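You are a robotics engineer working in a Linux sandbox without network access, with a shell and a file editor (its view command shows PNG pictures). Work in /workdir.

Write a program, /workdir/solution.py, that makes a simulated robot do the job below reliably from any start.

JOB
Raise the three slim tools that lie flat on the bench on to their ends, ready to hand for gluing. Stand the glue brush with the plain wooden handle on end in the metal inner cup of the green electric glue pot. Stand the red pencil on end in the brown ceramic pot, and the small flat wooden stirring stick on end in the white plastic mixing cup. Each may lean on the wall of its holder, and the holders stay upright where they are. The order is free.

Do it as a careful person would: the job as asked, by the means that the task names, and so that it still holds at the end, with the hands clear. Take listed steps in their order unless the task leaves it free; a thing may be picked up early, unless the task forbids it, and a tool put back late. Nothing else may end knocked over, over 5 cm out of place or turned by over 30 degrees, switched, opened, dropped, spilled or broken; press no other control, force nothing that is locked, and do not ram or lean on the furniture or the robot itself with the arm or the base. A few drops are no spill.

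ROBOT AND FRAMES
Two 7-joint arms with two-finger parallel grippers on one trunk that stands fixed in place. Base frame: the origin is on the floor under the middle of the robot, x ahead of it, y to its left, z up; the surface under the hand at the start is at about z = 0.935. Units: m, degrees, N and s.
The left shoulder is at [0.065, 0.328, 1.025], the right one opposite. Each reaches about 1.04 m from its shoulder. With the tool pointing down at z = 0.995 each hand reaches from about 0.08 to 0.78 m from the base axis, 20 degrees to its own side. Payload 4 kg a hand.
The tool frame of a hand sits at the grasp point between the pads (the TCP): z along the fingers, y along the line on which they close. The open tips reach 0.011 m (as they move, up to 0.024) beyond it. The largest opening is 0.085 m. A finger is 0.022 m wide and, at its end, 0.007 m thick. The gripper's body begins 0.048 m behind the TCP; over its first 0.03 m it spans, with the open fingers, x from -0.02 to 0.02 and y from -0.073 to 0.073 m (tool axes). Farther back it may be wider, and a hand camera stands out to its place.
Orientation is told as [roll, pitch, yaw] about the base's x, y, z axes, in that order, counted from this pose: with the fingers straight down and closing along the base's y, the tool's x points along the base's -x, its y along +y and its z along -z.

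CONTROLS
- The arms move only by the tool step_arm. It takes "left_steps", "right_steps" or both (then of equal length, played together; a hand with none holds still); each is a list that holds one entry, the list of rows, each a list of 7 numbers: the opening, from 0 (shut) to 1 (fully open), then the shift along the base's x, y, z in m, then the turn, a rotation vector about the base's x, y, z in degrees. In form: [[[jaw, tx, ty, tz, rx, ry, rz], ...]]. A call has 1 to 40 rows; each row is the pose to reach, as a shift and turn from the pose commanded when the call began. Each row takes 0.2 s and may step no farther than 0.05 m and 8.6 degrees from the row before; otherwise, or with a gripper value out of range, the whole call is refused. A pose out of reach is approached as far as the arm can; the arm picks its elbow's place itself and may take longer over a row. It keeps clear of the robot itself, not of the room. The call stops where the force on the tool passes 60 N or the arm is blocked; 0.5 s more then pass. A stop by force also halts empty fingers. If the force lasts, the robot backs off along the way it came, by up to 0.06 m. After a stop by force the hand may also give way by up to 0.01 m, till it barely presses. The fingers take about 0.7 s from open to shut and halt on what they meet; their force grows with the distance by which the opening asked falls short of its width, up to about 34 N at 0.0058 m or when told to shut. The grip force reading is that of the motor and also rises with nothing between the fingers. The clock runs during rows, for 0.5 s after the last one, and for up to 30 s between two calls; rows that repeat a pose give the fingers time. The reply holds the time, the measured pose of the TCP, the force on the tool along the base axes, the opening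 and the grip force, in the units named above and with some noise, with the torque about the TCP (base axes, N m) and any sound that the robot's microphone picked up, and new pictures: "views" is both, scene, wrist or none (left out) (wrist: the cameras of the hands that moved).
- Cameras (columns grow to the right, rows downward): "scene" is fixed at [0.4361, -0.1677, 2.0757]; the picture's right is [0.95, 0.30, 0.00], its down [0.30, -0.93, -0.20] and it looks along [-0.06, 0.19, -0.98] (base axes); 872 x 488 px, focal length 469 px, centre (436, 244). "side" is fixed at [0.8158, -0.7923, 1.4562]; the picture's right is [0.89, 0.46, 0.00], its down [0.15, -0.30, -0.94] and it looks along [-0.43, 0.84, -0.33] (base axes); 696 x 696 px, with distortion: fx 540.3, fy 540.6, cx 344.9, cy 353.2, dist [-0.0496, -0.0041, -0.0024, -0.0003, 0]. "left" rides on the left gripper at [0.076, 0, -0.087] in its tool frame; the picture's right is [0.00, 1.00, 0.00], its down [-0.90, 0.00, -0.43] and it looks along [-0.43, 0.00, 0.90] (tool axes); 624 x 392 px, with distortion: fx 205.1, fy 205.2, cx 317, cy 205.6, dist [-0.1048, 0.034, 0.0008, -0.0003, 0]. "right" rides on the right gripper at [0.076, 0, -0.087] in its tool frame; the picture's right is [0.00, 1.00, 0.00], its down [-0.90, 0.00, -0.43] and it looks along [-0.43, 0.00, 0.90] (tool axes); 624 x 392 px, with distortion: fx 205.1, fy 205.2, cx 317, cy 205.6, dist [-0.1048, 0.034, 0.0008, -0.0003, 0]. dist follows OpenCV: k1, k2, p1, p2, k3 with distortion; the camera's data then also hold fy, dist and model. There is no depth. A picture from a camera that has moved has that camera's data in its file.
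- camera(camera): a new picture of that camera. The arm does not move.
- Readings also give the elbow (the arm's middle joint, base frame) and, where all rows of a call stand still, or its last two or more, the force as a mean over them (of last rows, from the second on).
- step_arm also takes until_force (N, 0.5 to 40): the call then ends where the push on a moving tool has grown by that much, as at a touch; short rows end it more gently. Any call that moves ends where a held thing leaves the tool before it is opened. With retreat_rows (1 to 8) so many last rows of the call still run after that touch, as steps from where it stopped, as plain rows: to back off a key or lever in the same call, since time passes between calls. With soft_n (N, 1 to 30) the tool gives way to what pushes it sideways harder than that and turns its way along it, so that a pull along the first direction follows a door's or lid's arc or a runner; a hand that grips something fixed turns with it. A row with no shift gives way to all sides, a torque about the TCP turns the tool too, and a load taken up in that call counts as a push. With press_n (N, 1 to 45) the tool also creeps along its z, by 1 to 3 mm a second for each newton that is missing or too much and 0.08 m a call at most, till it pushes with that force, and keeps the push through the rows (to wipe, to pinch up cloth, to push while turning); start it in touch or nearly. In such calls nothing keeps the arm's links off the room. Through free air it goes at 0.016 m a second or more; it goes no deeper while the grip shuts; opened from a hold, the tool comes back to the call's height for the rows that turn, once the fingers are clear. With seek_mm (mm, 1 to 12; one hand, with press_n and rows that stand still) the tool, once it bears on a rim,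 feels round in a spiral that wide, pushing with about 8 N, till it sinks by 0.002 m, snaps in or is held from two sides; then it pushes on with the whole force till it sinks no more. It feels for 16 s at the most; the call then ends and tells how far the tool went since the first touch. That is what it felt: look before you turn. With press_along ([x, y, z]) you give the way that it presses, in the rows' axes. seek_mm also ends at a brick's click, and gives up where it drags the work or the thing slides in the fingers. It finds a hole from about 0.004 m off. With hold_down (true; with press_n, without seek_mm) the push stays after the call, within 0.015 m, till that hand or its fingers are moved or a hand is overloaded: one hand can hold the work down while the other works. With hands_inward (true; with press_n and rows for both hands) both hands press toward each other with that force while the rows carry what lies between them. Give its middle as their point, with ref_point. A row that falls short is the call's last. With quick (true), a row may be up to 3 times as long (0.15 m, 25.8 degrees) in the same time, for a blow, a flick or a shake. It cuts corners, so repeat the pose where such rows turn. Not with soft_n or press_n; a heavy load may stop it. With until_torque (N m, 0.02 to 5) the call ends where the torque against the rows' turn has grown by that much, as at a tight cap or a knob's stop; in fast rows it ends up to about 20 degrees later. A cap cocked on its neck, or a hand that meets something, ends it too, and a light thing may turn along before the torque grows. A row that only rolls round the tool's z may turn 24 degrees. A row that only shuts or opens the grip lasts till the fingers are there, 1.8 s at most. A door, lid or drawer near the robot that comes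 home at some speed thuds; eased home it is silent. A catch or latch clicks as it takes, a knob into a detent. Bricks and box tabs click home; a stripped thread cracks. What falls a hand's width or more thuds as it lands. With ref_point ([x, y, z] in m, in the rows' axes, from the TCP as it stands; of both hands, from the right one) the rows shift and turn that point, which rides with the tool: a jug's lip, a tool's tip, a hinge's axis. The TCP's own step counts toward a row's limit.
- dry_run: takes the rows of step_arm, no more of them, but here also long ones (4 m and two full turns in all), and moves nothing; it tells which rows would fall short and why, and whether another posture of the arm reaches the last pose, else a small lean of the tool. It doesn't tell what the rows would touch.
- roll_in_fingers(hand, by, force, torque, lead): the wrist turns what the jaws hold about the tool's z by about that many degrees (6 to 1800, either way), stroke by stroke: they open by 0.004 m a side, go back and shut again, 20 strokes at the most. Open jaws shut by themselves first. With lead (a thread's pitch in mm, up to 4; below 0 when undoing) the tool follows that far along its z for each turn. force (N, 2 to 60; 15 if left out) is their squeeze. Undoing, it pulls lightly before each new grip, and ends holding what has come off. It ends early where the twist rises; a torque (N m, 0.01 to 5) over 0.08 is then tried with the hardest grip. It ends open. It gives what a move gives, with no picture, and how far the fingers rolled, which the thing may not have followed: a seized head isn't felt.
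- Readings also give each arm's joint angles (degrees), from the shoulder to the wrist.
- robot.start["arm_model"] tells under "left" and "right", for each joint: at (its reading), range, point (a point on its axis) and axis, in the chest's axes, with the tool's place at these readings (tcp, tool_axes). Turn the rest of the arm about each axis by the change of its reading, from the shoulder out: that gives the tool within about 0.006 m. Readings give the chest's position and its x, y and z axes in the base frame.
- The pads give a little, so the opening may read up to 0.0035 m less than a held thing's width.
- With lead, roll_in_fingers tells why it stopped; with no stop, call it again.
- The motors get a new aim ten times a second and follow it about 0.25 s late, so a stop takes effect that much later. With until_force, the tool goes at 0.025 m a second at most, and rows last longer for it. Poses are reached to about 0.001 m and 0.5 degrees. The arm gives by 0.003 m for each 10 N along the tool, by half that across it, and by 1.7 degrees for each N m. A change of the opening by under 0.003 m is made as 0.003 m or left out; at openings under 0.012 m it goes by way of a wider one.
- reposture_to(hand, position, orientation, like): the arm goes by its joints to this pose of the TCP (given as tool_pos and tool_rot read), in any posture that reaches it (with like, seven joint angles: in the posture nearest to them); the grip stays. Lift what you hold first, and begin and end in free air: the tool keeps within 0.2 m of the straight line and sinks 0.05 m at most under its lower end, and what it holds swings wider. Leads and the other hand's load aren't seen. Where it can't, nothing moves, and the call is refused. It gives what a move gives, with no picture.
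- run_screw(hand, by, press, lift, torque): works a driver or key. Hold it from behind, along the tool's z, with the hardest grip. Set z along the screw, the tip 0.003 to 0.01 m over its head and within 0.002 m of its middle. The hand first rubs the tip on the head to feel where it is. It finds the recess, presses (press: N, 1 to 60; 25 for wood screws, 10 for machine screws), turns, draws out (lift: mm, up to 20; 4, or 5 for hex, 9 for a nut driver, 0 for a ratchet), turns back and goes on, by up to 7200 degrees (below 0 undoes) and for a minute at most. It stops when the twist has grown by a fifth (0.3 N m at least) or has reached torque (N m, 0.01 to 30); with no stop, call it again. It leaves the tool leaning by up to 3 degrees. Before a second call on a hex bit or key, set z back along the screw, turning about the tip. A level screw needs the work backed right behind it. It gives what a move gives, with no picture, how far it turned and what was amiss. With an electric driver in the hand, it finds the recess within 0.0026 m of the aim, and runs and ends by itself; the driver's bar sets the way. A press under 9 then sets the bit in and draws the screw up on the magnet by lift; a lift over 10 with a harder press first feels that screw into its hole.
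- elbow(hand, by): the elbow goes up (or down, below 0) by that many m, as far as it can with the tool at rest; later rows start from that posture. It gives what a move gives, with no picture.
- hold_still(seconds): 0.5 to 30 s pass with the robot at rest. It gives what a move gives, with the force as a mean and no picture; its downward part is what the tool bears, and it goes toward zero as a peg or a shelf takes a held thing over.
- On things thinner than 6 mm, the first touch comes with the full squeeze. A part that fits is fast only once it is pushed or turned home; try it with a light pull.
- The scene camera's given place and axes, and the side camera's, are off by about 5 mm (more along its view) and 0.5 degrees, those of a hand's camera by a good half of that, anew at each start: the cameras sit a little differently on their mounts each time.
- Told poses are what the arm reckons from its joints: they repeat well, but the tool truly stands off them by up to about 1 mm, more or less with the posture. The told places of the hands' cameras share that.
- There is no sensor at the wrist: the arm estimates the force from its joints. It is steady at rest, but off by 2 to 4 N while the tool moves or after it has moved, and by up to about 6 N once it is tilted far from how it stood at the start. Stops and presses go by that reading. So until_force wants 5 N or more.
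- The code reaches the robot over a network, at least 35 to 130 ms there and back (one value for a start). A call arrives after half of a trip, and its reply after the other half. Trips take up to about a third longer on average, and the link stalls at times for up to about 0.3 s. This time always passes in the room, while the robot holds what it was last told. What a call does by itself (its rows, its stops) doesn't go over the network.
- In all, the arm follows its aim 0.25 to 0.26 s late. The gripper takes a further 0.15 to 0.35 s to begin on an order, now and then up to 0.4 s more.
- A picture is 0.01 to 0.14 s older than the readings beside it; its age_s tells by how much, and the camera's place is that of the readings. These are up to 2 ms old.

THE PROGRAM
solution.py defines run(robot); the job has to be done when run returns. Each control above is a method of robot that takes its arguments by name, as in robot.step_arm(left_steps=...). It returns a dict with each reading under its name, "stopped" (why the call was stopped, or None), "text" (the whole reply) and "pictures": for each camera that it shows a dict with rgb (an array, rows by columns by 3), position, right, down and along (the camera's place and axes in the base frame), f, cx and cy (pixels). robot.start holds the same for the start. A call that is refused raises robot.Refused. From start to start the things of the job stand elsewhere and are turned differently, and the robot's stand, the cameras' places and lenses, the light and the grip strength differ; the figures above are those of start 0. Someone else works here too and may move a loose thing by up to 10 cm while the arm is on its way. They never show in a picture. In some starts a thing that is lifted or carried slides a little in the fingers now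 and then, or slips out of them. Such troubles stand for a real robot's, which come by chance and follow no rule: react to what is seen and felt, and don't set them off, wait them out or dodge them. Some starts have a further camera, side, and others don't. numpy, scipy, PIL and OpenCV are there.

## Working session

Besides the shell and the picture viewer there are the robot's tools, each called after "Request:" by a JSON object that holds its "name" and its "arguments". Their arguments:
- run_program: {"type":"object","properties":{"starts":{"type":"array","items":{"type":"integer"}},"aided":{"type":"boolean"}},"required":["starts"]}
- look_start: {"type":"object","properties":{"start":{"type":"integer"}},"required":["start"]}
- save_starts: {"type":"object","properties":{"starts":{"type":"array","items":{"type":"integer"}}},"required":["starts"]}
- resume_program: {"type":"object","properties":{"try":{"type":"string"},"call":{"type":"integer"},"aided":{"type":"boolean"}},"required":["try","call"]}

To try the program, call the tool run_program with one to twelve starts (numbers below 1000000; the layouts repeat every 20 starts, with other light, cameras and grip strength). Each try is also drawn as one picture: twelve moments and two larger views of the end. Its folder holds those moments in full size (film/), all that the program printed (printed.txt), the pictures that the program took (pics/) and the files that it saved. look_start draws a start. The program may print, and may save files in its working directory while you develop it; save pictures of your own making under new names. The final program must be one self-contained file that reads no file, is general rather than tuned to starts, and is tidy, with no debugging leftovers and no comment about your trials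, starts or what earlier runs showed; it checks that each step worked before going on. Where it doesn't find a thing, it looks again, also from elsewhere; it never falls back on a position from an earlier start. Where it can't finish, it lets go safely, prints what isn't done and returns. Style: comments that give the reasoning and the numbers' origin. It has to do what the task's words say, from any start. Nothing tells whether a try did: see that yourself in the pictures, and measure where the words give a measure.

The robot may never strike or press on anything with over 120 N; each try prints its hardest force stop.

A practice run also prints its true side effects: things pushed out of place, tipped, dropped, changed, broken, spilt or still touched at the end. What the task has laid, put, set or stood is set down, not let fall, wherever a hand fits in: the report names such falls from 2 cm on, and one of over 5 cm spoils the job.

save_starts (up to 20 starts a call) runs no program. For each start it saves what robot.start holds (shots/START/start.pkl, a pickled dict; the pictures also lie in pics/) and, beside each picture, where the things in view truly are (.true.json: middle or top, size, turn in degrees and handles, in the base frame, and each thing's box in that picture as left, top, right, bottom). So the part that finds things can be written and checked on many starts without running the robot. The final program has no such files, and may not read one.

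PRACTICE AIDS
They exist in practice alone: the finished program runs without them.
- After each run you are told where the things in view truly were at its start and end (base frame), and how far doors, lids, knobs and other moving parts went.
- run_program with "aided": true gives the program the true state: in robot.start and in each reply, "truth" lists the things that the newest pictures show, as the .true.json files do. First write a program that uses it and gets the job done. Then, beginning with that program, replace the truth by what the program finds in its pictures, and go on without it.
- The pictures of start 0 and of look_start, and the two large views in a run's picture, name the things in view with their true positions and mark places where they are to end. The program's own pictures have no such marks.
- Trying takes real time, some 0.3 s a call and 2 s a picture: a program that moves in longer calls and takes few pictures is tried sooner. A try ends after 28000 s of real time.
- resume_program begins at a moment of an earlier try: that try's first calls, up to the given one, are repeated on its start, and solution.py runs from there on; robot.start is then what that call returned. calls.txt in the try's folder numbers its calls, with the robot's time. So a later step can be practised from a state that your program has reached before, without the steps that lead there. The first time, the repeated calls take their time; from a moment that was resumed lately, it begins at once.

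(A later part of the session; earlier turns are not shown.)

```bash
cd /workdir && sed -n 680,1000p solution.py
```

```text
    """The ways in which this hand can get to the tool and lift it, the best first."""
    flips = (False, True) if aside or tool is not BRUSH else (False,)   # bristles go into the glue
    holds = (0.0, 0.02, 0.04, 0.06) if aside else tool.holds
    pinches = [Pinch(*choice, aside) for choice in itertools.product(flips, (0, 15, 30), holds)]
    poses, helds = zip(*[pinch_pose(tool, rod, pinch) for pinch in pinches])
    poses = np.array(poses)
    cost = crowding(room.hand_gap(between([raised(poses, HOVER), poses], [6]), PICK_OPENING), 0.02)
    # Upright pads have the longest hold on the tool, and near its middle the least twist to bear.
    cost += [p.tilt / 15 + 60 * (p.hold - holds[0]) for p in pinches]

    postures = np.vstack([hand.joints, hand.arm.postures])
    starts = np.array([hand.aim] + [hand.arm.pose(q) for q in hand.arm.postures])
    i, j, k = combinations(range(len(pinches)), range(len(postures)), (0, 1))
    goal = poses[i].copy()
    turn = wrap(goal[:, 3] - starts[j, 3])
    goal[:, 3] = starts[j, 3] + turn - k * 360 * np.sign(turn)      # the short or the long way
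    keep = np.abs(goal[:, 3] - starts[j, 3]) < np.where(j == 0, 270, 120)
    i, j, goal = i[keep], j[keep], goal[keep]
    way = between(approach(starts[j], goal) + [goal, raised(goal, HOVER)], [2, 16, 3, 3, 3])
    q, strain = hand.arm.follow(postures[j], way)
    cost = cost[i] + strain + 4 * (j > 0) + np.abs(goal[:, 3] - starts[j, 3]) / 180
    return [Plan(cost[n], hand, pinches[i[n]], postures[j[n]] if j[n] else None, goal[n],
                 helds[i[n]], q[n]) for n in np.argsort(cost)[:200] if cost[n] < REJECT]


def with_carry(picks, room, tool, centre, detours):
    """One hand's plans, each with the cost of its best way on into the holder."""
    if not picks:
        return []
    _, hands, _, _, poses, helds, joints = zip(*picks)
    costs = plan_carry(hands[0].arm, room, tool, centre, np.array(joints), raised(poses, HOVER),
                       Rod(*map(np.array, zip(*helds))), detours)[0].min(1)
    return [plan._replace(cost=plan.cost + cost) for plan, cost in zip(picks, costs)
            if plan.cost + cost < REJECT]


def approach(start, goal):
    """The corners of the way from start to hovering over goal: up, across and down."""
    return [start, at_least(start, TRAVEL), at_least(goal, TRAVEL), raised(goal, HOVER)]


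# ---------------------------------------------------------------------------------------------
# Moving
# ---------------------------------------------------------------------------------------------
class Setback(Exception):
    """A step didn't work. The hands make safe, and the next attempt begins with a new look."""


def offsets(poses, origin):
    """The shifts and the rotation vectors that lead from origin to the poses."""
    turns = Rotation.from_matrix(axes_of(poses) @ axes_of(origin).T)
    return poses[:, :3] - origin[:3], turns.as_rotvec(degrees=True)


class Hand:
    """One arm and its gripper: turns paths into rows and keeps the latest readings."""

    def __init__(self, robot, name):
        self.robot, self.name, self.arm = robot, name, Arm(robot.start, name)
        self.jaw = FULL
        self.note(robot.start)
        self.aim = self.pose        # the pose last commanded; its yaw runs on beyond half a turn
        self.pinched = self.held = None     # a tool in the tool frame: as it was gripped, and now
        self.home, self.bias = None, 0.0    # the pose to lay it down at; how far out its marks show

    def note(self, reply):
        self.stopped = reply.get("stopped")
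        axes = rotation(reply[self.name + "_tool_rot"])
        self.pose = pose_of(reply[self.name + "_tool_pos"], axes)
        self.joints = np.array(reply[self.name + "_joint angles"])
        self.elbow = np.array(reply[self.name + "_elbow"])
        self.opening = reply[self.name + "_opening"]

    def holding(self):
        return self.jaw == 0 and self.opening > 0.003       # empty fingers read 0

    def play(self, poses, **options):
        """Runs the poses as rows. True on arrival."""
        for first in range(0, len(poses), 40):
            part = poses[first:first + 40]
            rows = np.column_stack([np.full(len(part), self.jaw / FULL), *offsets(part, self.aim)])
            steps = {self.name + "_steps": [rows.tolist()]}
            try:
                self.note(self.robot.step_arm(**steps, views="none", **options))
            except self.robot.Refused as refusal:
                self.stopped = str(refusal)
                return False
            # How far the hand is from each row, with 0.002 m counted for a degree.
            shifts, turns = offsets(part, self.pose)
            off = np.maximum(norm(shifts, axis=1), 0.002 * norm(turns, axis=1))
            if self.stopped or off[-1] > 0.006:
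                self.aim = with_yaw_near(self.pose, part[off.argmin()])
                return False
            self.aim = part[-1]
        return True

    def move(self, corners, pace=1.0, **options):
        """Along straight legs through the corners, easing in and out. True on arrival."""
        poses = np.vstack([self.aim, *corners])
        step = np.diff(poses, axis=0)
        # A row may be 0.05 and 8.6 degrees long; this stays a fifth below that.
        effort = np.maximum(norm(step[:, :3], axis=1) / 0.04,
                            (np.hypot(step[:, 3], step[:, 4]) + np.abs(step[:, 5])) / 7.0) / pace
        done = np.r_[0, np.cumsum(effort + 1e-9)]
        count = int(np.ceil(done[-1])) + 2
        speed = np.minimum(1, (np.minimum(np.arange(count), np.arange(count)[::-1]) + 1) / 3)
        at = np.cumsum(speed) / speed.sum() * done[-1]
        rows = np.stack([np.interp(at, done, column) for column in poses.T], 1)
        return self.play(rows, **options)

    def go(self, corners, pace=1.0, **options):
        """A move through free air, which has to arrive."""
        if not self.move(corners, pace, **options):
            raise Setback(f"the {self.name} hand didn't arrive ({self.stopped or 'out of reach'})")

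    def grip(self, opening):
        """The fingers take up to 0.75 s to begin and 0.7 s to move: 5 rows and the pause after."""
        self.jaw = opening
        self.play(np.tile(self.aim, (5, 1)))

    def reposture(self, q):
        pose = self.arm.pose(q)
        angles = Rotation.from_matrix(axes_of(pose) @ DOWN).as_euler("xyz", degrees=True)
        try:
            self.note(self.robot.reposture_to(hand=self.name, position=pose[:3].tolist(),
                                              orientation=angles.tolist(), like=q.tolist()))
        except self.robot.Refused:
            return False
        self.aim = with_yaw_near(self.pose, pose)
        return not self.stopped

    def look(self):
        return View(self.robot.camera(camera=self.name)["pictures"][self.name], self.opening)

    def turns(self):
        """Yaws to choose among: a full turn and a little more about the present one."""
        return self.aim[3] + np.arange(-200.0, 201.0, 20.0)

    def travel(self, room, goals, extra=0.0):
        """Up to the height of free travel, and on to the one of the goals that suits best."""
        start = np.tile(self.aim, (len(goals), 1))
        above = at_least(start, TRAVEL)
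        way = between([start, above, goals], [3, 20])
        cost = (self.arm.follow(np.tile(self.joints, (len(goals), 1)), way)[1] + extra
                + 3 * crowding(room.hand_gap(way[:, 2:], self.jaw), 0.03)
                + np.abs(goals[:, 3] - start[:, 3]) / 90)
        return cost.min() < REJECT and self.move([above[0], goals[cost.argmin()]])

    def parked(self):
        return norm(self.pose[:3] - parking(self.name)) < 0.02

    def park(self, room):
        """Takes the hand beside the work, and the elbow out beyond the shoulder."""
        def to_nearest(postures):
            return any(map(self.reposture, sorted(postures, key=lambda q: norm(q - self.joints))))

        usual = self.arm.postures
        backward = usual * [1, 1, 1, 1, 1, -1, 1] - [0, 0, 0, 0, 180, 0, 0]     # of the wrist
        goals = np.array([[*parking(self.name), yaw, 0, 0] for yaw in self.turns()])
        if not (self.parked() or self.travel(room, goals)):
            # No straight way there: by the joints then, from high enough for their wider swing.
            self.move([at_least(self.aim, TRAVEL + 0.06)])
            if not to_nearest([*usual, *backward]):
                raise Setback(f"the {self.name} hand can't get out of the way")
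        # With its wrist bent backward the arm has little room left. The robot finds a way out of
        # that only from some postures, so it is taken through them in turn.
        for posture in backward:
            if self.joints[5] > 0 or to_nearest(usual):
                break
            self.reposture(posture)
        if self.elbow[1] * SIDES[self.name] < 0.38:
            to_nearest(usual)

    def take(self, tool, held):
        """Notes a tool just pinched. It still lies flat, so a picture tells how far out its marks
        seem to be, through the errors of pinch and camera; later ones are held against that."""
        self.pinched, self.held, self.home = held, held, self.aim.copy()
        slides = np.arange(-0.005, 0.0051, 0.001)      # anything farther off is a knot in the wood
        score = match_held(self.look(), tool, placed(self.pose, shifted(held, 0.0, slides)))
        self.bias = slides[np.argmax(score - 10 * np.abs(slides))]

    def has_sagged(self, tool, view):
        """Whether the tool has shifted in the fingers by more than the view can err; if so, that
        is noted. By its weight it can only swing down and slide out."""
        if not self.holding():
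            raise Setback("it slipped out")
        swing, slide = combinations(np.arange(0.0, 60.0), np.arange(0, 0.021, 0.001))
        rods, seeming = (shifted(self.pinched, swing, slide + bias) for bias in (0.0, self.bias))
        score = match_held(view, tool, placed(self.pose, seeming))
        moved = norm(rods.foot - self.held.foot, axis=1) > 0.008
        # A clear mark scores 0.8. Of what explains the picture, the least change is believed.
        best = np.argmax(score - 0.002 * swing - 8 * slide - 0.15 * moved)
        if moved[best]:
            self.held = Rod(rods.foot[best], rods.axis[best])
        return moved[best]

    def resting(self, room, tool):
        """The corners of the way to just above where the held tool is to be laid down: as near to
        its home as leaves room for a new pinch."""
        # It may go across at three heights; the greatest clears everything though its foot hangs.
        span, heights = np.linspace(-0.1, 0.1, 9), (BENCH + HOVER, TRAVEL - 0.05, TRAVEL + 0.05)
        choices = combinations(span, span, np.arange(-360.0, 361.0, 30.0), heights)
        dx, dy, turn, high = (c[np.abs(self.home[3] + choices[2] - self.aim[3]) < 220]
                              for c in choices)
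        # Tilted farther, the palm would near the bench; the bench then swings the tool back.
        tilt = min(slant_of(self.held), 35.0)
        goals = np.tile([*self.home[:2], pinch_height(tilt), self.home[3], tilt, 0], (len(turn), 1))
        goals[:, [0, 1, 3]] += np.column_stack([dx, dy, turn])
        start = np.tile(self.aim, (len(goals), 1))
        corners = [at_least(start, high), at_least(goals, high), raised(goals, 0.025)]
        costs = self.way_costs(room, tool, between([start, *corners], [2, 16, 6]))
        # The palm is 0.073 wide to either side, and about as far above a tool that it pinches.
        palm = room.gaps(to_world(raised(goals, 0.073), along_rod(self.held, tool.length, 8)))
        costs += (crowding(np.maximum(0, palm.min(1)), 0.1) + 10 * np.hypot(dx, dy)
                  + np.abs(wrap(turn)) / 10)
        return [corner[costs.argmin()] for corner in corners]

    def way_costs(self, room, tool, ways):
        """What the ways cost the held tool and the arm."""
        return (room.carry_cost(ways, Rod(*(v[None] for v in self.held)), tool)
                + self.arm.follow(np.tile(self.joints, (len(ways), 1)), ways)[1])

    def make_safe(self, room, tool):
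        """Sets down what the hand holds, and draws it up from the bench."""
        for _ in range(4):      # where a way falls short, another is planned from there
            if not self.holding() or self.move(self.resting(room, tool), 0.7):
                break
        if self.holding():
            self.move([np.r_[self.aim[:2], pinch_height(self.aim[4]), self.aim[3:]]], 0.1,
                      until_force=8)
        if self.jaw == 0:
            self.grip(PICK_OPENING)
        self.move([at_least(self.aim, BENCH + HOVER + TIP_REACH)], 0.5)


# ---------------------------------------------------------------------------------------------
# The job
# ---------------------------------------------------------------------------------------------
HOLDERS = (POT, CUP, JAR)
# The least score of a match that is believed; other things on the bench stay below it.
SURE = {POT: 0.44, CUP: 0.55, JAR: 0.72, BRUSH: 0.72, STICK: 0.65, PENCIL: 0.62}
SURE_STANDING = {BRUSH: 0.65, STICK: 0.82, PENCIL: 0.55}    # the stick is most like its background
# Where to look for a thing that isn't found: all over the part of the bench that the hands reach.
FRONT = [(0.36, y) for y in (0.2, -0.05, -0.3)] + [(0.27, y) for y in (-0.45, -0.15, 0.1, 0.4)]
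BACK = [(0.62, y) for y in (0.15, 0.4, -0.1, -0.35)]
ROUGH = 0.01                    # a place with a larger error wants a closer look
CLOSE_BY = 0.13                 # so far from its holder, the scene camera may see a standing tool
TRIES, ROUNDS = 3, 3            # goes at a tool before the next has its turn, and rounds of that


def rod_at(tool, place):
    axis = heading(place[2])
    return Rod(np.array([*place[:2], BENCH + tool.thick / 2]) - axis * tool.length / 2, axis)


class Job:
    def __init__(self, robot):
        self.robot = robot
        self.hands = [Hand(robot, name) for name in SIDES]
        self.places = {}        # [x, y] of the holders, [x, y, angle] of the tools that lie
        self.errors = {}        # how far off each of these may be
        self.lifted = set()     # tools that may be in their holders
        self.standing = set()   # tools that were seen to be
        self.tried = {tool: [] for tool in TOOLS}   # (hand, *pinch) of the plans set out on

    def room(self, without=None):
        room = Room(self.places.get(POT))
        for thing, place in self.places.items():
            if isinstance(thing, Holder):
                room.posts.append([*place, thing.radius, thing.rim])
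            elif thing is not without:
                points = along_rod(rod_at(thing, place), thing.length, 12)
                room.balls += [[*point, thing.width / 2] for point in points]
        for tool in self.lifted - {without}:
            # However it has settled, it leans out over the rim by no more than this.
            if tool.holder in self.places:
                room.posts.append([*self.places[tool.holder], tool.holder.radius + 0.03,
                                   tool.holder.floor + tool.length])
        return room

    # ----- finding things -----

    def possible(self, thing):
        """Tells for places whether the thing can be there: that rules out its look-alikes."""
        back = self.room().clutter if POT in self.places else 0.6

        def test(places):
            x = places[..., 0]
            if thing is POT:
                return x > 0.4
            ok = (x > 0.14) & (x < back + 0.01 * (thing is not STICK) - 0.005)
            if thing is STICK and BRUSH in self.places:     # its handle is of the same wood
                brush = rod_at(BRUSH, self.places[BRUSH])
                off = places - brush.foot[:2]
                along = np.clip(off @ brush.axis[:2], 0, BRUSH.length)
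                ok &= norm(off - along[..., None] * brush.axis[:2], axis=-1) > 0.013
            if thing in self.standing:      # seen from above, it passes for one that lies close by
                ok &= norm(places - self.places[thing.holder], axis=-1) > CLOSE_BY
            return ok
        return test

    def find(self, view, thing, near, reach):
        """Notes where the view shows the thing, unless a better view has shown it there too.
        It is searched for in a square about near, which may also be a list of spots."""
        score, place = max((match(view, thing, spot, reach, self.possible(thing))
                            for spot in np.reshape(near, (-1, 2))), key=lambda found: found[0])
        error = view.error(np.array([*place[:2], thing.rim if thing in HOLDERS else BENCH]))
        old, old_error = self.places.get(thing), self.errors.get(thing)
        expected = old is not None and norm(place[:2] - old[:2]) < error + old_error
        # That the best match comes just where the thing was last is evidence in itself.
        if score < SURE[thing] * (1 if not expected else 0.55 if thing in HOLDERS else 0.8):
            return False
        if old is not None and thing in (STICK, PENCIL):
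            place[2] = old[2] + wrap(2 * (place[2] - old[2])) / 2   # keep calling the same end foot
        if expected and error > max(old_error, ROUGH):
            return True
        if expected and thing in HOLDERS and old_error < ROUGH:
            place = (place + old) / 2       # cameras in other poses err in other directions
        self.places[thing], self.errors[thing] = place, error
        return True
```

```bash
cd /workdir && sed -n 1000,1312p solution.py
```

```text
    def loose(self):
        return HOLDERS + tuple(tool for tool in TOOLS if tool not in self.standing)

    def scene(self):
        return View(self.robot.camera(camera="scene")["pictures"]["scene"])

    def overview(self, things):
        view = self.scene()
        return [thing for thing in things if self.find(
            view, thing, [(0.7 if thing is POT else 0.35, y) for y in (0.3, -0.3)], 0.3)]

    def scan(self, view, spot):
        """Brings the things about the spot up to date, and returns those that the view shows."""
        found = []
        for thing in self.loose():
            # A thing may have been moved by up to 0.1 from where it was known to be.
            near, reach = (self.places[thing][:2], 0.13) if thing in self.places else (spot, 0.2)
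            if norm(np.subtract(near, spot[:2])) < 0.25 and self.find(view, thing, near, reach):
                found.append(thing)
        return found

    def make_way(self, hand=None):
        for other in self.hands:
            if other is not hand:
                other.park(self.room())

    def look_at(self, spot, height, slant=0.0, hand=None, unlike=()):
        """The view of a hand's camera on the spot. As far as room allows, its line of sight is by
        slant off the vertical, and 45 degrees off the lines in unlike."""
        target = np.array([*spot[:2], height])
        for hand in [hand] if hand else self.hands[::1 if spot[1] > -0.05 else -1]:
            self.make_way(hand)
            pitch, yaw = combinations((0.0, -20.0, -40.0, -60.0), hand.turns())
            goals = viewing_pose(target, yaw, pitch, 0.27)
            extra = np.abs(pitch + slant) / 7
            for line in unlike:
                extra += 50 * np.maximum(0, axes_of(goals)[..., 2] @ line - cos(45))
            hand.jaw = FULL
            if hand.travel(self.room(), goals, extra):
                break
        return hand.look()

    def locate(self, thing):
        """Has a hand's camera look where the thing is thought to be, and then everywhere."""
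        spots = BACK + FRONT if thing is POT else FRONT
        if thing in self.places:
            spots = [self.places[thing][:2]] + spots
        for spot in spots:
            if thing in self.scan(self.look_at(spot, POT.rim if thing is POT else CUP.rim), spot):
                return True
            self.places.pop(thing, None)
        return False

    def survey(self):
        """Finds the tools roughly, and all holders exactly: those not aimed at are in the way."""
        self.make_way()
        self.overview(self.loose())
        for holder in HOLDERS:
            if holder not in self.places or self.errors[holder] > ROUGH:
                self.locate(holder)

    def stands(self, tool, hand=None):
        """Whether two pictures from different sides show the tool in its holder in the same way.
        A hand that has just let go of it is well placed for the first."""
        rim, earlier = np.array([*self.places[tool.holder], tool.holder.rim]), []
        for count in range(5):
            view = (hand.look() if hand and not count else
                    self.look_at(rim, rim[2], 60.0, hand, [line for line, _ in earlier]))
            line, score = unit(rim - view.position), match_standing(view, tool, rim[:2])
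            both = [np.minimum(score, old) for other, old in earlier if line @ other < cos(20)]
            if np.max(both, initial=0) > SURE_STANDING[tool]:
                self.places.pop(tool, None)     # from above it may have passed for a lying one
                return True
            earlier.append((line, score))
        return False

    def lies(self, tool):
        """Whether a hand's camera bears out that the tool lies on the bench, off its holder."""
        if tool not in self.places:
            return False
        place = self.places[tool][:2]
        return (norm(place - self.places[tool.holder]) > CLOSE_BY
                and self.find(self.look_at(place, BENCH), tool, place, 0.04))

    # ----- fetching a tool -----

    def plans(self, tool):
        """The plans for the tool as it lies, the best first."""
        def picks(aside):
            return [plan_pick(hand, room, tool, rod, aside) for hand in self.hands]

        def cost(plan):         # what has been tried before makes way for something different
            traits = (plan.hand, *plan.pinch[:3])
            return plan.cost + sum(a == b for old in tried for a, b in zip(traits, old))

        room, rod = self.room(tool), rod_at(tool, self.places[tool])
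        tried, centre = self.tried[tool], self.places[tool.holder]
        for detours in ([0.02 * UP], DETOURS):      # bent ways take far longer to go through
            plans = [plan for some in picks(False)
                     for plan in with_carry(some, room, tool, centre, detours)]
            if any(plan.cost < REJECT / 3 for plan in plans):
                return sorted(plans, key=cost)
        # Laying it aside first beats a plan that all but touches something (20, on top of the 25 or
        # so of a roomy one), but less so each time that it hasn't helped.
        toll = 0.45 * REJECT * (1 + sum(aside for *_, aside in tried))
        plans += [plan._replace(cost=plan.cost + toll) for some in picks(True) for plan in some]
        return sorted(plans, key=cost)

    def hover(self, tool):
        """Brings a hand over the tool by the best plan that it can carry through."""
        refused = []
        for plan in self.plans(tool):
            hand, posture = plan.hand, plan.posture
            if (hand, str(posture)) in refused:
                continue
            self.make_way(hand)
            if posture is not None:
                hand.park(self.room(tool))
                refused += [(hand, str(None)), (hand, str(posture))]
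                if not hand.reposture(posture):
                    continue
            self.tried[tool].append((hand, *plan.pinch))
            hand.jaw = FULL
            hand.go(approach(hand.aim, plan.pose)[1:])
            return hand, plan.pinch
        raise Setback("no hand can reach it")

    def fetch(self, tool):
        """Pinches the tool and lifts it. Returns the hand."""
        def aim():
            pose, held = pinch_pose(tool, rod_at(tool, self.places[tool]), pinch)
            way = between([raised(pose, HOVER), pose], [6])
            return with_yaw_near(pose, hand.aim), held, self.room(tool).hand_gap(way, PICK_OPENING)

        def look():
            if tool not in self.scan(hand.look(), self.places[tool][:2]) and not self.locate(tool):
                raise Setback("it isn't found")

        for _ in range(5):
            hand, pinch = self.hover(tool)
            planned = aim()[2]
            look()
            pose, held, gap = aim()
            if (norm(pose[:3] + HOVER * UP - hand.aim[:3]) > 0.035
                    or abs(pose[3] - hand.aim[3]) > 10 or gap < min(planned - 0.002, 0.008)):
                self.tried[tool].pop()
                continue        # things lie otherwise than the plan had them

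            hand.jaw = PICK_OPENING
            hand.go([raised(pose, HOVER)])
            hand.go([raised(pose, 0.02)], 0.5, until_force=8)
            if self.still_there(hand, tool):
                pose, held, _ = aim()
                if self.pinch(hand, tool, pose, held):
                    if pinch.aside and tool is BRUSH:   # best with its bristles toward the pot
                        hand.home[3] = 0.0 if pinch.flip else 180.0
                    if pinch.aside:
                        raise Setback("it is hemmed in, and is first laid down where there is room")
                    self.lift(hand, tool)
                    return hand
            hand.go([raised(pose, HOVER)], 0.6)
            hand.grip(FULL)
            look()
        raise Setback("it can't be gripped")

    def still_there(self, hand, tool):
        """A last look from just above the tool, which may have been moved as the hand came down.
        It tells the tool's line exactly, but not its ends: those are shaded or out of sight."""
        view, before, possible = hand.look(), self.places[tool], self.possible(tool)
        angles = before[2] + np.arange(-5, 5.1, 0.5)
        score, place = match_rod(view, tool, before[:2], 0.008, angles, 0.0007, possible)
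        # Moved along itself by 0.02, a tool would fit a tenth better there than here.
        if score < max(0.8 * SURE[tool], match(view, tool, before[:2], 0.06, possible)[0] - 0.07):
            return False
        axis = heading(place[2])[:2]
        place[:2] -= (place[:2] - before[:2]) @ axis * axis
        self.places[tool] = place
        return True

    def pinch(self, hand, tool, pose, held):
        """The last bit down and the grip. False where the fingers don't get the tool."""
        hand.move([raised(pose, 0.012), pose], 0.1, until_force=8)
        if hand.pose[2] > pose[2] + 0.003:      # a finger has come down on something
            return False
        hand.grip(0.0)
        if not (hand.holding() and hand.opening < tool.width + 0.004):
            hand.grip(PICK_OPENING)
            return False
        hand.take(tool, held)
        del self.places[tool]
        self.lifted.discard(tool)
        return True

    def lift(self, hand, tool):
        """Raises the tool, slanting toward free bench if it lay near the edge or other things."""
        span = np.linspace(-0.06, 0.06, 5)
        shifts = np.column_stack(combinations(span, span, 0, 0, 0, 0))
        clear, tops = raised(hand.aim, 0.012), raised(hand.aim, HOVER) + shifts
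        ways = between([np.tile(clear, (len(tops), 1)), tops], [6])
        costs = hand.way_costs(self.room(tool), tool, ways) + 10 * norm(shifts, axis=1)
        hand.go([clear, tops[costs.argmin()]], 0.4)
        if hand.has_sagged(tool, hand.look()):
            # Its foot has to come up from among the holders, and by half as much again to be safe.
            drop = BENCH + HOVER - placed(hand.pose, hand.held).foot[2]
            hand.go([raised(hand.aim, 1.5 * max(drop, 0.0))], 0.6)

    # ----- standing it up -----

    def bring(self, hand, tool):
        """Carries the tool to where the hand's camera sees the holder, till that is where the plan
        has it. Returns the poses over the holder and standing in it."""
        holder = tool.holder
        for _ in range(4):
            centre = self.places[holder]
            held = Rod(hand.held.foot[None], hand.held.axis[None])
            (costs,), (ways,) = plan_carry(hand.arm, self.room(tool), tool, centre,
                                           hand.joints[None], hand.aim[None], held, DETOURS)
            if costs.min() >= REJECT:
                break
            via, viewing, over, stand = ways[costs.argmin()]
            hand.go([via, viewing])
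            view = hand.look()
            sagged = hand.has_sagged(tool, view)
            if not self.find(view.hide(tool, placed(hand.pose, hand.held)), holder, centre, 0.13):
                self.overview([holder])
                continue
            shift = np.r_[self.places[holder] - centre, 0, 0, 0, 0]
            if norm(shift) < 0.015 and not sagged:
                return over + shift, stand + shift
        raise Setback(f"it can't be brought to the {holder.name}")

    def glimpse(self, holder):
        """The holder's place as the scene camera has it; nan where an arm hides it. That camera is
        off by up to 0.02, but by the same each time, so it tells well whether a thing has moved."""
        score, place = match(self.scene(), holder, self.places[holder], 0.13, self.possible(holder))
        return place if score > SURE[holder] else np.full(2, np.nan)

    def stand(self, hand, tool):
        """Lowers the tool into its holder and lets go."""
        def in_place():
            now = self.glimpse(holder)
            if norm(now - before) > 0.008 or norm(now - self.places[holder]) > 0.035:
                self.places[holder], self.errors[holder] = now, 2 * ROUGH
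                return False
            return True

        holder = tool.holder
        self.lifted.add(tool)
        for _ in range(3):
            over, stand = self.bring(hand, tool)
            before = self.glimpse(holder)
            hand.go([over])
            if hand.has_sagged(tool, hand.look()) or not in_place():
                continue
            if hand.move([raised(over, -OVER_RIM / 2), raised(stand, 0.006)], 0.12, until_force=7):
                # The pinch may be 0.01 out along the tool, so the floor is felt for, and slowly.
                hand.move([raised(stand, -0.010)], 0.035, until_force=6)
            if not hand.holding():
                raise Setback("it slipped out")
            # A tool that has slid in the fingers touches down a bit early; on the rim, by 0.08.
            if in_place() and hand.pose[2] < stand[2] + 0.025:
                hand.grip(RELEASE_OPENING)
                hand.go([backed(hand.aim, DRAW_BACK)], 0.5)
                return
            hand.go([over], 0.5)
        raise Setback(f"it doesn't go into the {holder.name}")

    def attempt(self, tool):
        """One go at the tool, from wherever it is now. True if it then stands in its holder."""
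        self.survey()
        if tool.holder not in self.places:
            raise Setback(f"the {tool.holder.name} isn't found")
        if tool in self.lifted and not self.lies(tool) and self.stands(tool):
            return True
        if tool not in self.places and not self.locate(tool):
            raise Setback("it isn't found")
        hand = self.fetch(tool)
        self.stand(hand, tool)
        return self.stands(tool, hand)

    def review(self):
        """It has to hold at the end: whatever the scene camera casts doubt on gets a close look."""
        self.make_way()
        upright = self.overview(HOLDERS)
        self.standing = {tool for tool in self.standing if tool.holder in upright
                         or (tool.holder in self.places and self.stands(tool))}
        self.make_way()
        self.standing -= {tool for tool in self.overview(self.standing) if self.lies(tool)}
        self.make_way()

    def run(self):
        for _ in range(ROUNDS):
            # A tool is tried again at once: the next one, when it stands, may be in its way.
            for tool, _ in itertools.product(TOOLS, range(TRIES)):
                try:
                    if tool not in self.standing and self.attempt(tool):
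                        self.standing.add(tool)
                except Setback as setback:
                    print(f"Setback with the {tool.name}: {setback}.")
                    for hand in self.hands:
                        hand.make_safe(self.room(tool), tool)
            with contextlib.suppress(Setback):      # a hand that can't park is high and clear
                self.review()
            if len(self.standing) == len(TOOLS):
                break
        for tool in TOOLS:
            if tool not in self.standing:
                print(f"Not done: the {tool.name} isn't seen standing in the {tool.holder.name}.")


def run(robot):
    Job(robot).run()
```

```bash
cd /workdir && cat dev/mont.py && sed -n 45,90p runs/027_start111/calls.txt | cut -c1-260 && ls runs/027_start111 && P=runs/027_start111/pics && python dev/mont.py 3 1.0 $P/063_left.png $P/066_left.png $P/074_left.png $P/077_left.png $P/085_left.png $P/088_left.png
```

```text
import cv2,sys,numpy as np
def mont(files,out,cols=2,scale=1.0,label=True):
    ims=[cv2.imread(f) if isinstance(f,str) else f for f in files]
    H=max(i.shape[0] for i in ims);W=max(i.shape[1] for i in ims)
    o=[]
    for f,i in zip(files,ims):
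        c=np.zeros((H,W,3),np.uint8);c[:i.shape[0],:i.shape[1]]=i
        if scale!=1: c=cv2.resize(c,None,fx=scale,fy=scale,interpolation=cv2.INTER_AREA if scale<1 else cv2.INTER_CUBIC)
        if label and isinstance(f,str): cv2.putText(c,f.split('/')[-1][:-4],(4,14),0,.45,(0,255,255),1)
        o.append(c)
    while len(o)%cols:o.append(o[0]*0)
    cv2.imwrite(out,np.vstack([np.hstack(o[i:i+cols]) for i in range(0,len(o),cols)]))
if __name__=='__main__':
    mont(sys.argv[3:],'/workdir/pics/a.png',int(sys.argv[1]),float(sys.argv[2]))
45 88.0 s step_arm
46 88.0 s camera
47 90.6 s step_arm
48 90.7 s camera
49 92.1 s step_arm
50 96.6 s step_arm
51 96.7 s camera
52 96.8 s camera
53 98.2 s step_arm
54 98.2 s camera
55 98.3 s camera
56 103.7 s step_arm
57 106.9 s step_arm
58 106.9 s camera
59 109.1 s step_arm
60 111.2 s step_arm
61 111.3 s camera
62 111.3 s camera
63 112.7 s step_arm
64 112.8 s camera
65 112.8 s camera
66 118.2 s step_arm
67 121.3 s step_arm
68 121.4 s camera
69 123.5 s step_arm
70 125.6 s step_arm
71 125.7 s camera
72 125.8 s camera
73 127.1 s step_arm
74 127.2 s camera
75 127.3 s camera
76 132.7 s step_arm
77 135.7 s step_arm
78 135.7 s camera
79 137.9 s step_arm
80 148.9 s step_arm
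81 151.3 s step_arm
82 153.4 s step_arm
83 155.4 s step_arm
84 156.5 s step_arm
85 160.5 s step_arm
86 160.6 s camera
87 164.5 s step_arm
88 164.6 s camera
89 167.5 s step_arm
90 167.6 s camera
calls.txt
film
film.png
pics
printed.txt
solution.py
```

View /workdir/pics/a.png

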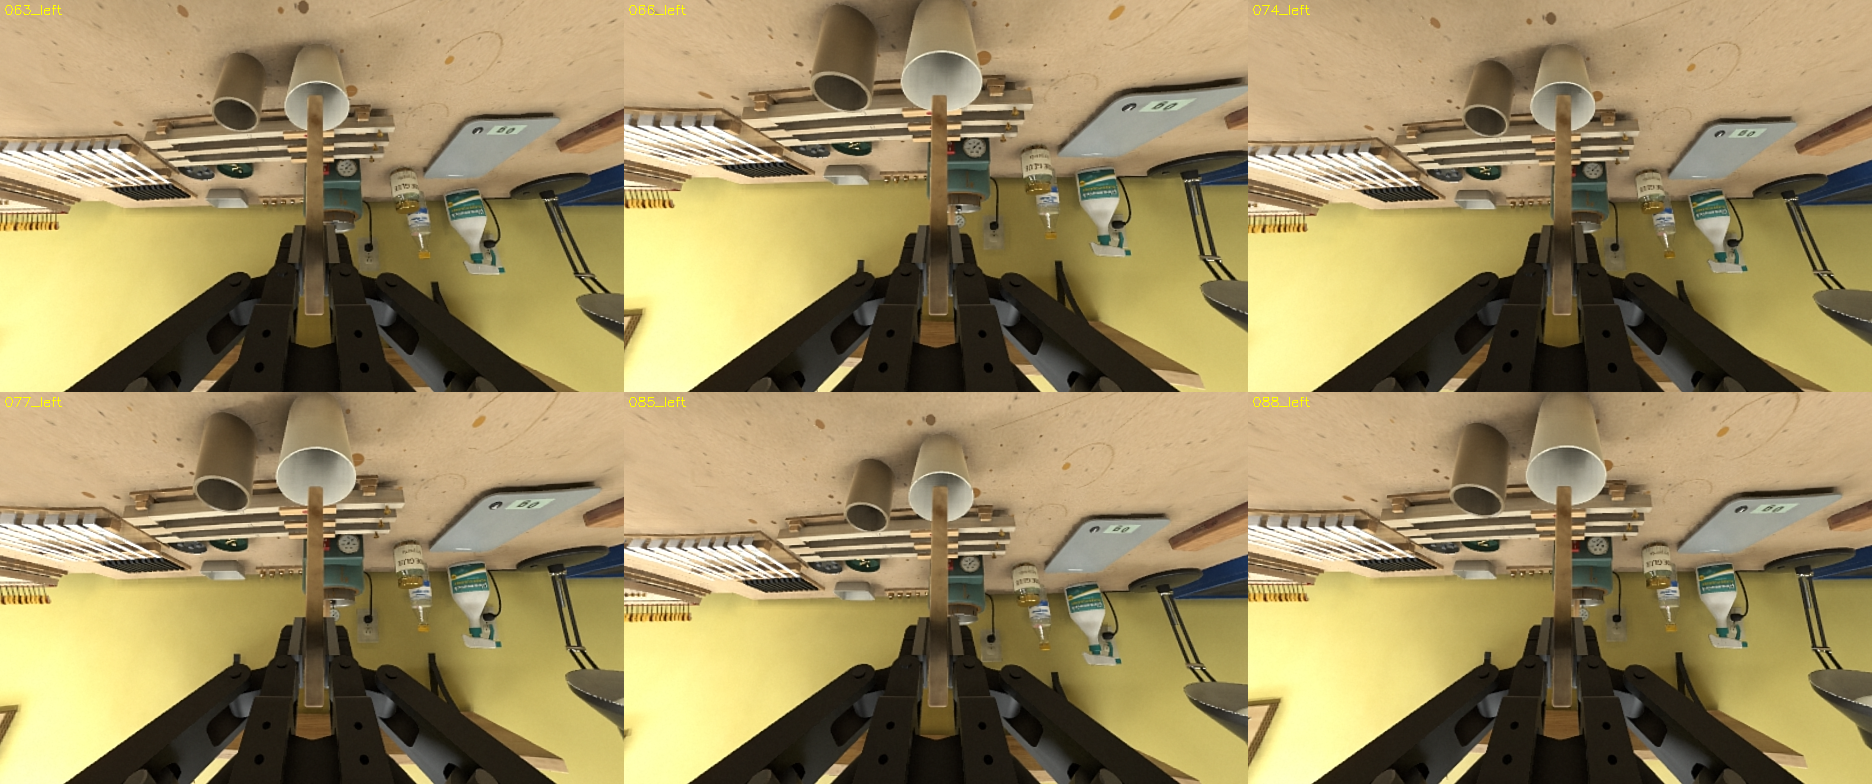

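```bash
cd /workdir && ls runs/027_start111/pics | sed -n 60,130p | tr '\n' ' ' && cat runs/027_start111/pics/063_left.json && cat dev/spy.py | head -120
```

```text
067_scene.png 071_scene.json 071_scene.png 074_left.json 074_left.png 075_scene.json 075_scene.png 077_left.json 077_left.png 078_scene.json 078_scene.png 082_scene.json 082_scene.png 085_left.json 085_left.png 086_scene.json 086_scene.png 088_left.json 088_left.png 089_scene.json 089_scene.png 093_scene.json 093_scene.png 103_scene.json 103_scene.png 105_left.json 105_left.png 107_left.json 107_left.png 111_right.json 111_right.png 115_right.json 115_right.png 118_right.json 118_right.png 120_right.json 120_right.png 123_right.json 123_right.png 124_scene.json 124_scene.png 126_right.json 126_right.png 127_scene.json 127_scene.png 130_scene.json 130_scene.png 133_right.json 133_right.png 135_right.json 135_right.png 139_scene.json 139_scene.png 141_right.json 141_right.png 144_right.json 144_right.png 148_right.json 148_right.png 154_scene.json 154_scene.png 156_right.json 156_right.png 159_right.json 159_right.png 163_right.json 163_right.png 169_scene.json 169_scene.png 171_right.json 171_right.png {"position": [0.2254, 0.1397, 1.2139], "right": [0.07, 0.9976, 0.001], "down": [0.3532, -0.0256, 0.9352], "along": [0.9329, -0.0651, -0.3541], "f": 205.1, "cx": 317.0, "cy": 205.6, "fy": 205.2, "dist": [-0.1048, 0.034, 0.0008, -0.0003, 0], "model": "radial", "age_s": 0.037}

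# ---- development wrapper: logs only ----
_run=run
def run(robot):
    import pickle,time,traceback,sys
    np.set_printoptions(precision=3,suppress=True,linewidth=200)
    T={}; LOG=[]; HELD=[]; LINES=[]; st={'t':0.,'tool':None,'job':None}
    TN={POT:'glue pot liner',JAR:'brush jar',CUP:'mixing cup'}; NAMES=set(TN.values())|{t.name for t in TOOLS}
    def say(*a): LINES.append(f"{st['t']:6.1f} "+' '.join(map(str,a)))
    def upd(r):
        for t in r.get('truth') or []:
            if t['name'] in NAMES:
                o=T.get(t['name']); T[t['name']]=t
                if o and t['name'] in TN.values() and np.linalg.norm(np.subtract(o['centre'],t['centre']))>.004: say('!!HOLDER SHIFT',t['name'],o['centre'],t['centre'],t['tilt'])
                elif o and o['centre'][2]<.95 and t['centre'][2]<.95 and np.linalg.norm(np.subtract(o['centre'],t['centre']))>.008: say('!!TOOL SHIFT',t['name'],o['centre'],t['centre'],o['yaw'],t['yaw'])
    upd(robot.start)
    def chain():
        f=sys._getframe(2); out=[]
        while f:
            if f.f_code.co_name in Job.__dict__ and f.f_code.co_name not in('run','attempt'): out.append(f.f_code.co_name)
            f=f.f_back
        return '/'.join(out[::-1])
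    class R:
        start=robot.start; Refused=robot.Refused
        def __getattr__(s,n):
            def call(**k):
                try: r=getattr(robot,n)(**k)
                except robot.Refused as e: say('!!REFUSED',n,chain(),str(e)[:200]); raise
                st['t']=r.get('clock',st['t']); upd(r)
                if n=='dry_run' and 'short' in r['text']: say('!!DRY',chain(),r['text'][-170:])
                if n=='reposture_to': say(' reposture',chain(),k['hand'],np.round(k['like']).tolist())
                if n=='step_arm' and 'out of reach' in r['text']: say('!!REACH',chain(),[l for l in r['text'].split('\n') if 'out of reach' in l][0][-150:])
                if r.get('stopped'): say('!!STOP',chain(),r['stopped'][:110])
                if n=='camera':
                    c=k['camera']; h=[h for h in st['job'].hands if h.name==c]; h=h[0] if h else None
                    t=st['tool']; seen=[x['name'] for x in r.get('truth') or []]
                    LOG.append((chain(),t and t.name,h and h.name,h and h.pose,h and h.opening,r['pictures'][c],dict(T)))
                    st['n']=len(LOG)-1; HELD.append(st.get('held'))
                return r
            return call
    def wrapf(name,post):
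        f=getattr(Job,name)
        def g(self,*a,**k):
            st['job']=self
            if name=='attempt': st['tool']=a[0]; say('==',a[0].name)
            r=f(self,*a,**k); post(self,r,*a); return r
        setattr(Job,name,g)
    G=globals(); m0=G['match']; s0=G['match_standing']
    def m(view,thing,near,reach,*a,**k):
        s,p=m0(view,thing,near,reach,*a,**k); st.setdefault('M',[]).append((st.get('n'),thing.name,np.array(near),reach,s,p.copy())); x=T.get(TN.get(thing,thing.name)); e=''
        if x:
            d=np.linalg.norm(p[:2]-x['centre'][:2]); e=f'err {1000*d:.0f}'+(' !!FALSE' if d>.03 and s>=SURE[thing] else '')
        say('   match',st.get('n'),chain(),thing.name,f'{s:.2f}',p,e); return s,p
    def ms(view,tool,c):
        s=s0(view,tool,c); x=T.get(tool.name,{}); S=st.setdefault('S',[])
        if S and (S[-1][0]!=st.get('n')-1 or S[-1][1] is not tool): S.clear()
        S.append((st.get('n'),tool,s)); two=np.sort([a[2] for a in S],0)[-2].max() if len(S)>1 else -1
        say('   standing',st.get('n'),tool.name,f'{s.max():.2f} two {two:.2f}','true',x.get('tilt'),x.get('foot_top_z')); return s
    hs=Hand.has_sagged; tk=Hand.take
    def rep(self,tool,tag):
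        r=self.held; c=(np.array(T[tool.name]['centre'])-self.pose[:3])@axes_of(self.pose); e=r.foot+r.axis*tool.length/2
        d=np.linalg.norm((c-e)[::2]); say('   gauge',st.get('n'),chain(),f'slant {slant_of(r):.0f} (from {slant_of(self.pinched):.0f}) foot moved {1000*np.linalg.norm(r.foot-self.pinched.foot):.0f} bias {1000*self.bias:.0f} err',(1000*(e-c)).round(0),'!!GAUGE' if d>.011 else '',tag)
    def hs2(self,tool,view):
        r=hs(self,tool,view); rep(self,tool,'!!SAG' if r else ''); return r
    def tk2(self,tool,held): tk(self,tool,held); rep(self,tool,'')
    Hand.has_sagged=hs2; Hand.take=tk2
    G['print']=lambda *a:say('!!PRINT',*a)
    G['match']=m; G['match_standing']=ms
    def ph(s,p,t):
        h=pinch_pose(t,rod_at(t,s.places[t]),p[1])[1]; st['held']=h; st['nom']=(1000*(h.foot+h.axis*t.length/2)).round(1)
        say(' plan',t.name,p[0].name,tuple(p[1]),p[0].joints.round().tolist(),st.pop('pc',''))
    wrapf('attempt',lambda *a:0); wrapf('hover',ph)
    wrapf('fetch',lambda s,r,t:say(' fetched')); wrapf('stand',lambda s,r,*a:say(' stood',r))
    p0=Hand.play
    def play(self,poses,**k):
        r=p0(self,poses,**k)
        if not r and not self.stopped: say('!!SHORT',chain(),self.pose,poses[-1],self.joints)
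        return r
    Hand.play=play
    P0=G['plan_pick']
    def pp(hand,*a):
        r=P0(hand,*a); st.setdefault('pc',[]).append((hand.name,len(r),round(min([p.cost for p in r],default=-1),1))); return r
    G['plan_pick']=pp
    exec(EXPERIMENT,G,dict(say=say,T=T,st=st,robot=robot))
    t0=time.process_time()
    try: _run(R())
    except Exception: say('!!CRASH',traceback.format_exc())
    st['tool']=None; R().camera(camera='scene')
    say('END cpu',round(time.process_time()-t0),[(t.name,T[t.name]['tilt']) for t in TOOLS if t.name in T])
    pickle.dump([h and tuple(h) for h in HELD],open('held.pkl','wb')); pickle.dump(st['M'],open('matches.pkl','wb')); pickle.dump(LOG,open('log.pkl','wb')); open('lines.txt','w').write('\n'.join(LINES)+'\n')
```

```bash
cd /workdir && cat dev/build.sh && cat dev/rep.sh && bash dev/build.sh && P=runs/027_start111/pics && ls $P | grep png | sed -n 15,32p | tr '\n' ' '
```

```text
#!/bin/bash
cd /workdir
cat dev/p1_head.py dev/p2_see.py dev/p3_plan.py dev/p4_move.py dev/p5_job.py > dev/clean.py
if [ "$1" = clean ]; then cp dev/clean.py solution.py; else
cat dev/clean.py dev/spy.py > solution.py; python3 -c "print('EXPERIMENT='+repr(open('$1').read() if '$1' else ''))" >> solution.py; fi
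python3 -m py_compile solution.py && wc -l solution.py
#!/bin/bash
for d in runs/$1_start*; do echo "# $d"; grep -h '!!\|END' $d/lines.txt | sed 's/; the commanded pose.*//; s/stopped in row/row/' | cut -c1-${2:-150}; done
1404 solution.py
030_left.png 031_scene.png 033_left.png 034_scene.png 038_scene.png 041_left.png 044_left.png 046_scene.png 049_left.png 053_left.png 056_left.png 059_left.png 063_left.png 064_scene.png 066_left.png 067_scene.png 071_scene.png 074_left.png 
```

Request:
{"name": "run_program", "arguments": {"starts": [111,116], "aided": true}}

```text
start 111: the program ran to its end; ended at 415 s after 181 calls; force stops 0; side effects: none; picture: runs/028_start111/film.png
truly, at the start (base frame, m): glue brush middle [0.3, 0.233, 0.943], turned -90.0 degrees; glue pot liner middle [0.725, 0.15, 1.056], turned -90.0 degrees; stirring stick middle [0.262, 0.007, 0.938], turned -102.0 degrees; mixing cup middle [0.412, 0.129, 0.978], turned 14.0 degrees; pencil middle [0.317, -0.26, 0.939], turned 130.0 degrees; brush jar middle [0.414, 0.026, 0.977], turned 122.0 degrees; kitchen scale tare button middle [0.534, 0.425, 0.954], slid to -0.0 (shut 0.0, open 0.002); white keytop middle [0.6, -0.335, 0.956], turned -90.0 degrees; white keytop middle [0.6, -0.37, 0.956], turned -90.0 degrees; white keytop middle [0.6, -0.3, 0.956], turned -90.0 degrees; white keytop middle [0.6, -0.405, 0.956], turned -90.0 degrees; white keytop middle [0.6, -0.44, 0.956], turned -90.0 degrees; white keytop middle [0.6, -0.475, 0.956], turned -90.0 degrees; keytop rack middle [0.597, -0.44, 0.95], turned -90.0 degrees; white keytop middle [0.6, -0.51, 0.956], turned -90.0 degrees; white keytop middle [0.6, -0.545, 0.956], turned -90.0 degrees
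truly, at the end (base frame, m): glue brush middle [0.689, 0.169, 1.089], turned 103.0 degrees; glue pot liner middle [0.725, 0.15, 1.056], turned -90.0 degrees; stirring stick middle [0.388, 0.108, 1.018], turned -140.0 degrees; mixing cup middle [0.412, 0.128, 0.978], turned 14.0 degrees; pencil middle [0.414, 0.004, 1.024], turned -102.0 degrees; brush jar middle [0.414, 0.026, 0.977], turned 122.0 degrees; kitchen scale tare button middle [0.534, 0.425, 0.954], slid to -0.0 (shut 0.0, open 0.002); white keytop middle [0.6, -0.475, 0.956], turned -90.0 degrees; white keytop middle [0.6, -0.44, 0.956], turned -90.0 degrees; white keytop middle [0.6, -0.51, 0.956], turned -90.0 degrees; white keytop middle [0.6, -0.405, 0.956], turned -90.0 degrees; white keytop middle [0.6, -0.545, 0.956], turned -90.0 degrees; white keytop middle [0.6, -0.37, 0.956], turned -90.0 degrees; polishing rag middle [0.362, 0.745, 0.938], its own corners [[0.251, 0.832, 0.938], [0.278, 0.635, 0.941], [0.473, 0.661, 0.939], [0.449, 0.855, 0.938]], 100% lying open; white keytop middle [0.6, -0.58, 0.956], turned -90.0 degrees; white keytop middle [0.6, -0.335, 0.956], turned -90.0 degrees
truly, parts that move: kitchen scale tare button slides from 0 (shut) to 2 (open) mm: -0 at the start, -0 to -0 on the way, -0 at the end; glue pot switch turns from -14 (shut) to 14 (open) degrees: -14 at the start, -14 to -14 on the way, -14 at the end; ink pad lid turns from 0 (shut) to 165 (open) degrees: -0 at the start, -0 to -0 on the way, -0 at the end; dial turns from 0 (shut) to 355 (open) degrees: 0 at the start, 0 to 0 on the way, 0 at the end; jacket thermometer needle turns from 0 (shut) to 270 (open) degrees: 0 at the start, 0 to 0 on the way, 0 at the end; liner thermometer needle turns from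 0 (shut) to 270 (open) degrees: 0 at the start, 0 to 0 on the way, 0 at the end

start 116: the program ran to its end; ended at 232 s after 115 calls; force stops 0; side effects: none; picture: runs/028_start116/film.png
truly, at the start (base frame, m): glue brush middle [0.25, 0.233, 0.943], turned -90.0 degrees; glue pot liner middle [0.675, 0.15, 1.056], turned -90.0 degrees; stirring stick middle [0.239, -0.063, 0.938], turned -178.0 degrees; mixing cup middle [0.363, 0.014, 0.978], turned -58.0 degrees; pencil middle [0.26, -0.228, 0.939], turned 73.0 degrees; brush jar middle [0.382, -0.219, 0.977], turned -104.0 degrees; kitchen scale tare button middle [0.484, 0.425, 0.954], slid to -0.0 (shut 0.0, open 0.002); white keytop middle [0.55, -0.335, 0.956], turned -90.0 degrees; white keytop middle [0.55, -0.37, 0.956], turned -90.0 degrees; white keytop middle [0.55, -0.3, 0.956], turned -90.0 degrees; white keytop middle [0.55, -0.405, 0.956], turned -90.0 degrees; white keytop middle [0.55, -0.44, 0.956], turned -90.0 degrees; white keytop middle [0.55, -0.475, 0.956], turned -90.0 degrees; keytop rack middle [0.547, -0.44, 0.95], turned -90.0 degrees; white keytop middle [0.55, -0.51, 0.956], turned -90.0 degrees; kitchen scale middle [0.57, 0.48, 0.944], turned -90.0 degrees
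truly, at the end (base frame, m): glue brush middle [0.642, 0.175, 1.089], turned 64.0 degrees; glue pot liner middle [0.675, 0.15, 1.056], turned -90.0 degrees; stirring stick middle [0.351, 0.031, 1.007], turned 125.0 degrees; mixing cup middle [0.363, 0.014, 0.978], turned -57.0 degrees; pencil middle [0.377, -0.241, 1.025], turned -101.0 degrees; brush jar middle [0.382, -0.219, 0.977], turned -104.0 degrees; kitchen scale tare button middle [0.484, 0.425, 0.954], slid to -0.0 (shut 0.0, open 0.002); white keytop middle [0.55, -0.475, 0.956], turned -90.0 degrees; white keytop middle [0.55, -0.44, 0.956], turned -90.0 degrees; white keytop middle [0.55, -0.51, 0.956], turned -90.0 degrees; white keytop middle [0.55, -0.405, 0.956], turned -90.0 degrees; white keytop middle [0.55, -0.545, 0.956], turned -90.0 degrees; white keytop middle [0.55, -0.37, 0.956], turned -90.0 degrees; white keytop middle [0.55, -0.58, 0.956], turned -90.0 degrees; white keytop middle [0.55, -0.335, 0.956], turned -90.0 degrees; keytop rack middle [0.547, -0.44, 0.95], turned -90.0 degrees
truly, parts that move: kitchen scale tare button slides from 0 (shut) to 2 (open) mm: -0 at the start, -0 to -0 on the way, -0 at the end; dial turns from 0 (shut) to 355 (open) degrees: 0 at the start, 0 to 0 on the way, 0 at the end; glue pot switch turns from -14 (shut) to 14 (open) degrees: -14 at the start, -14 to -14 on the way, -14 at the end; liner thermometer needle turns from 0 (shut) to 270 (open) degrees: 0 at the start, 0 to 0 on the way, 0 at the end; jacket thermometer needle turns from 0 (shut) to 270 (open) degrees: 0 at the start, 0 to 0 on the way, 0 at the end
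```

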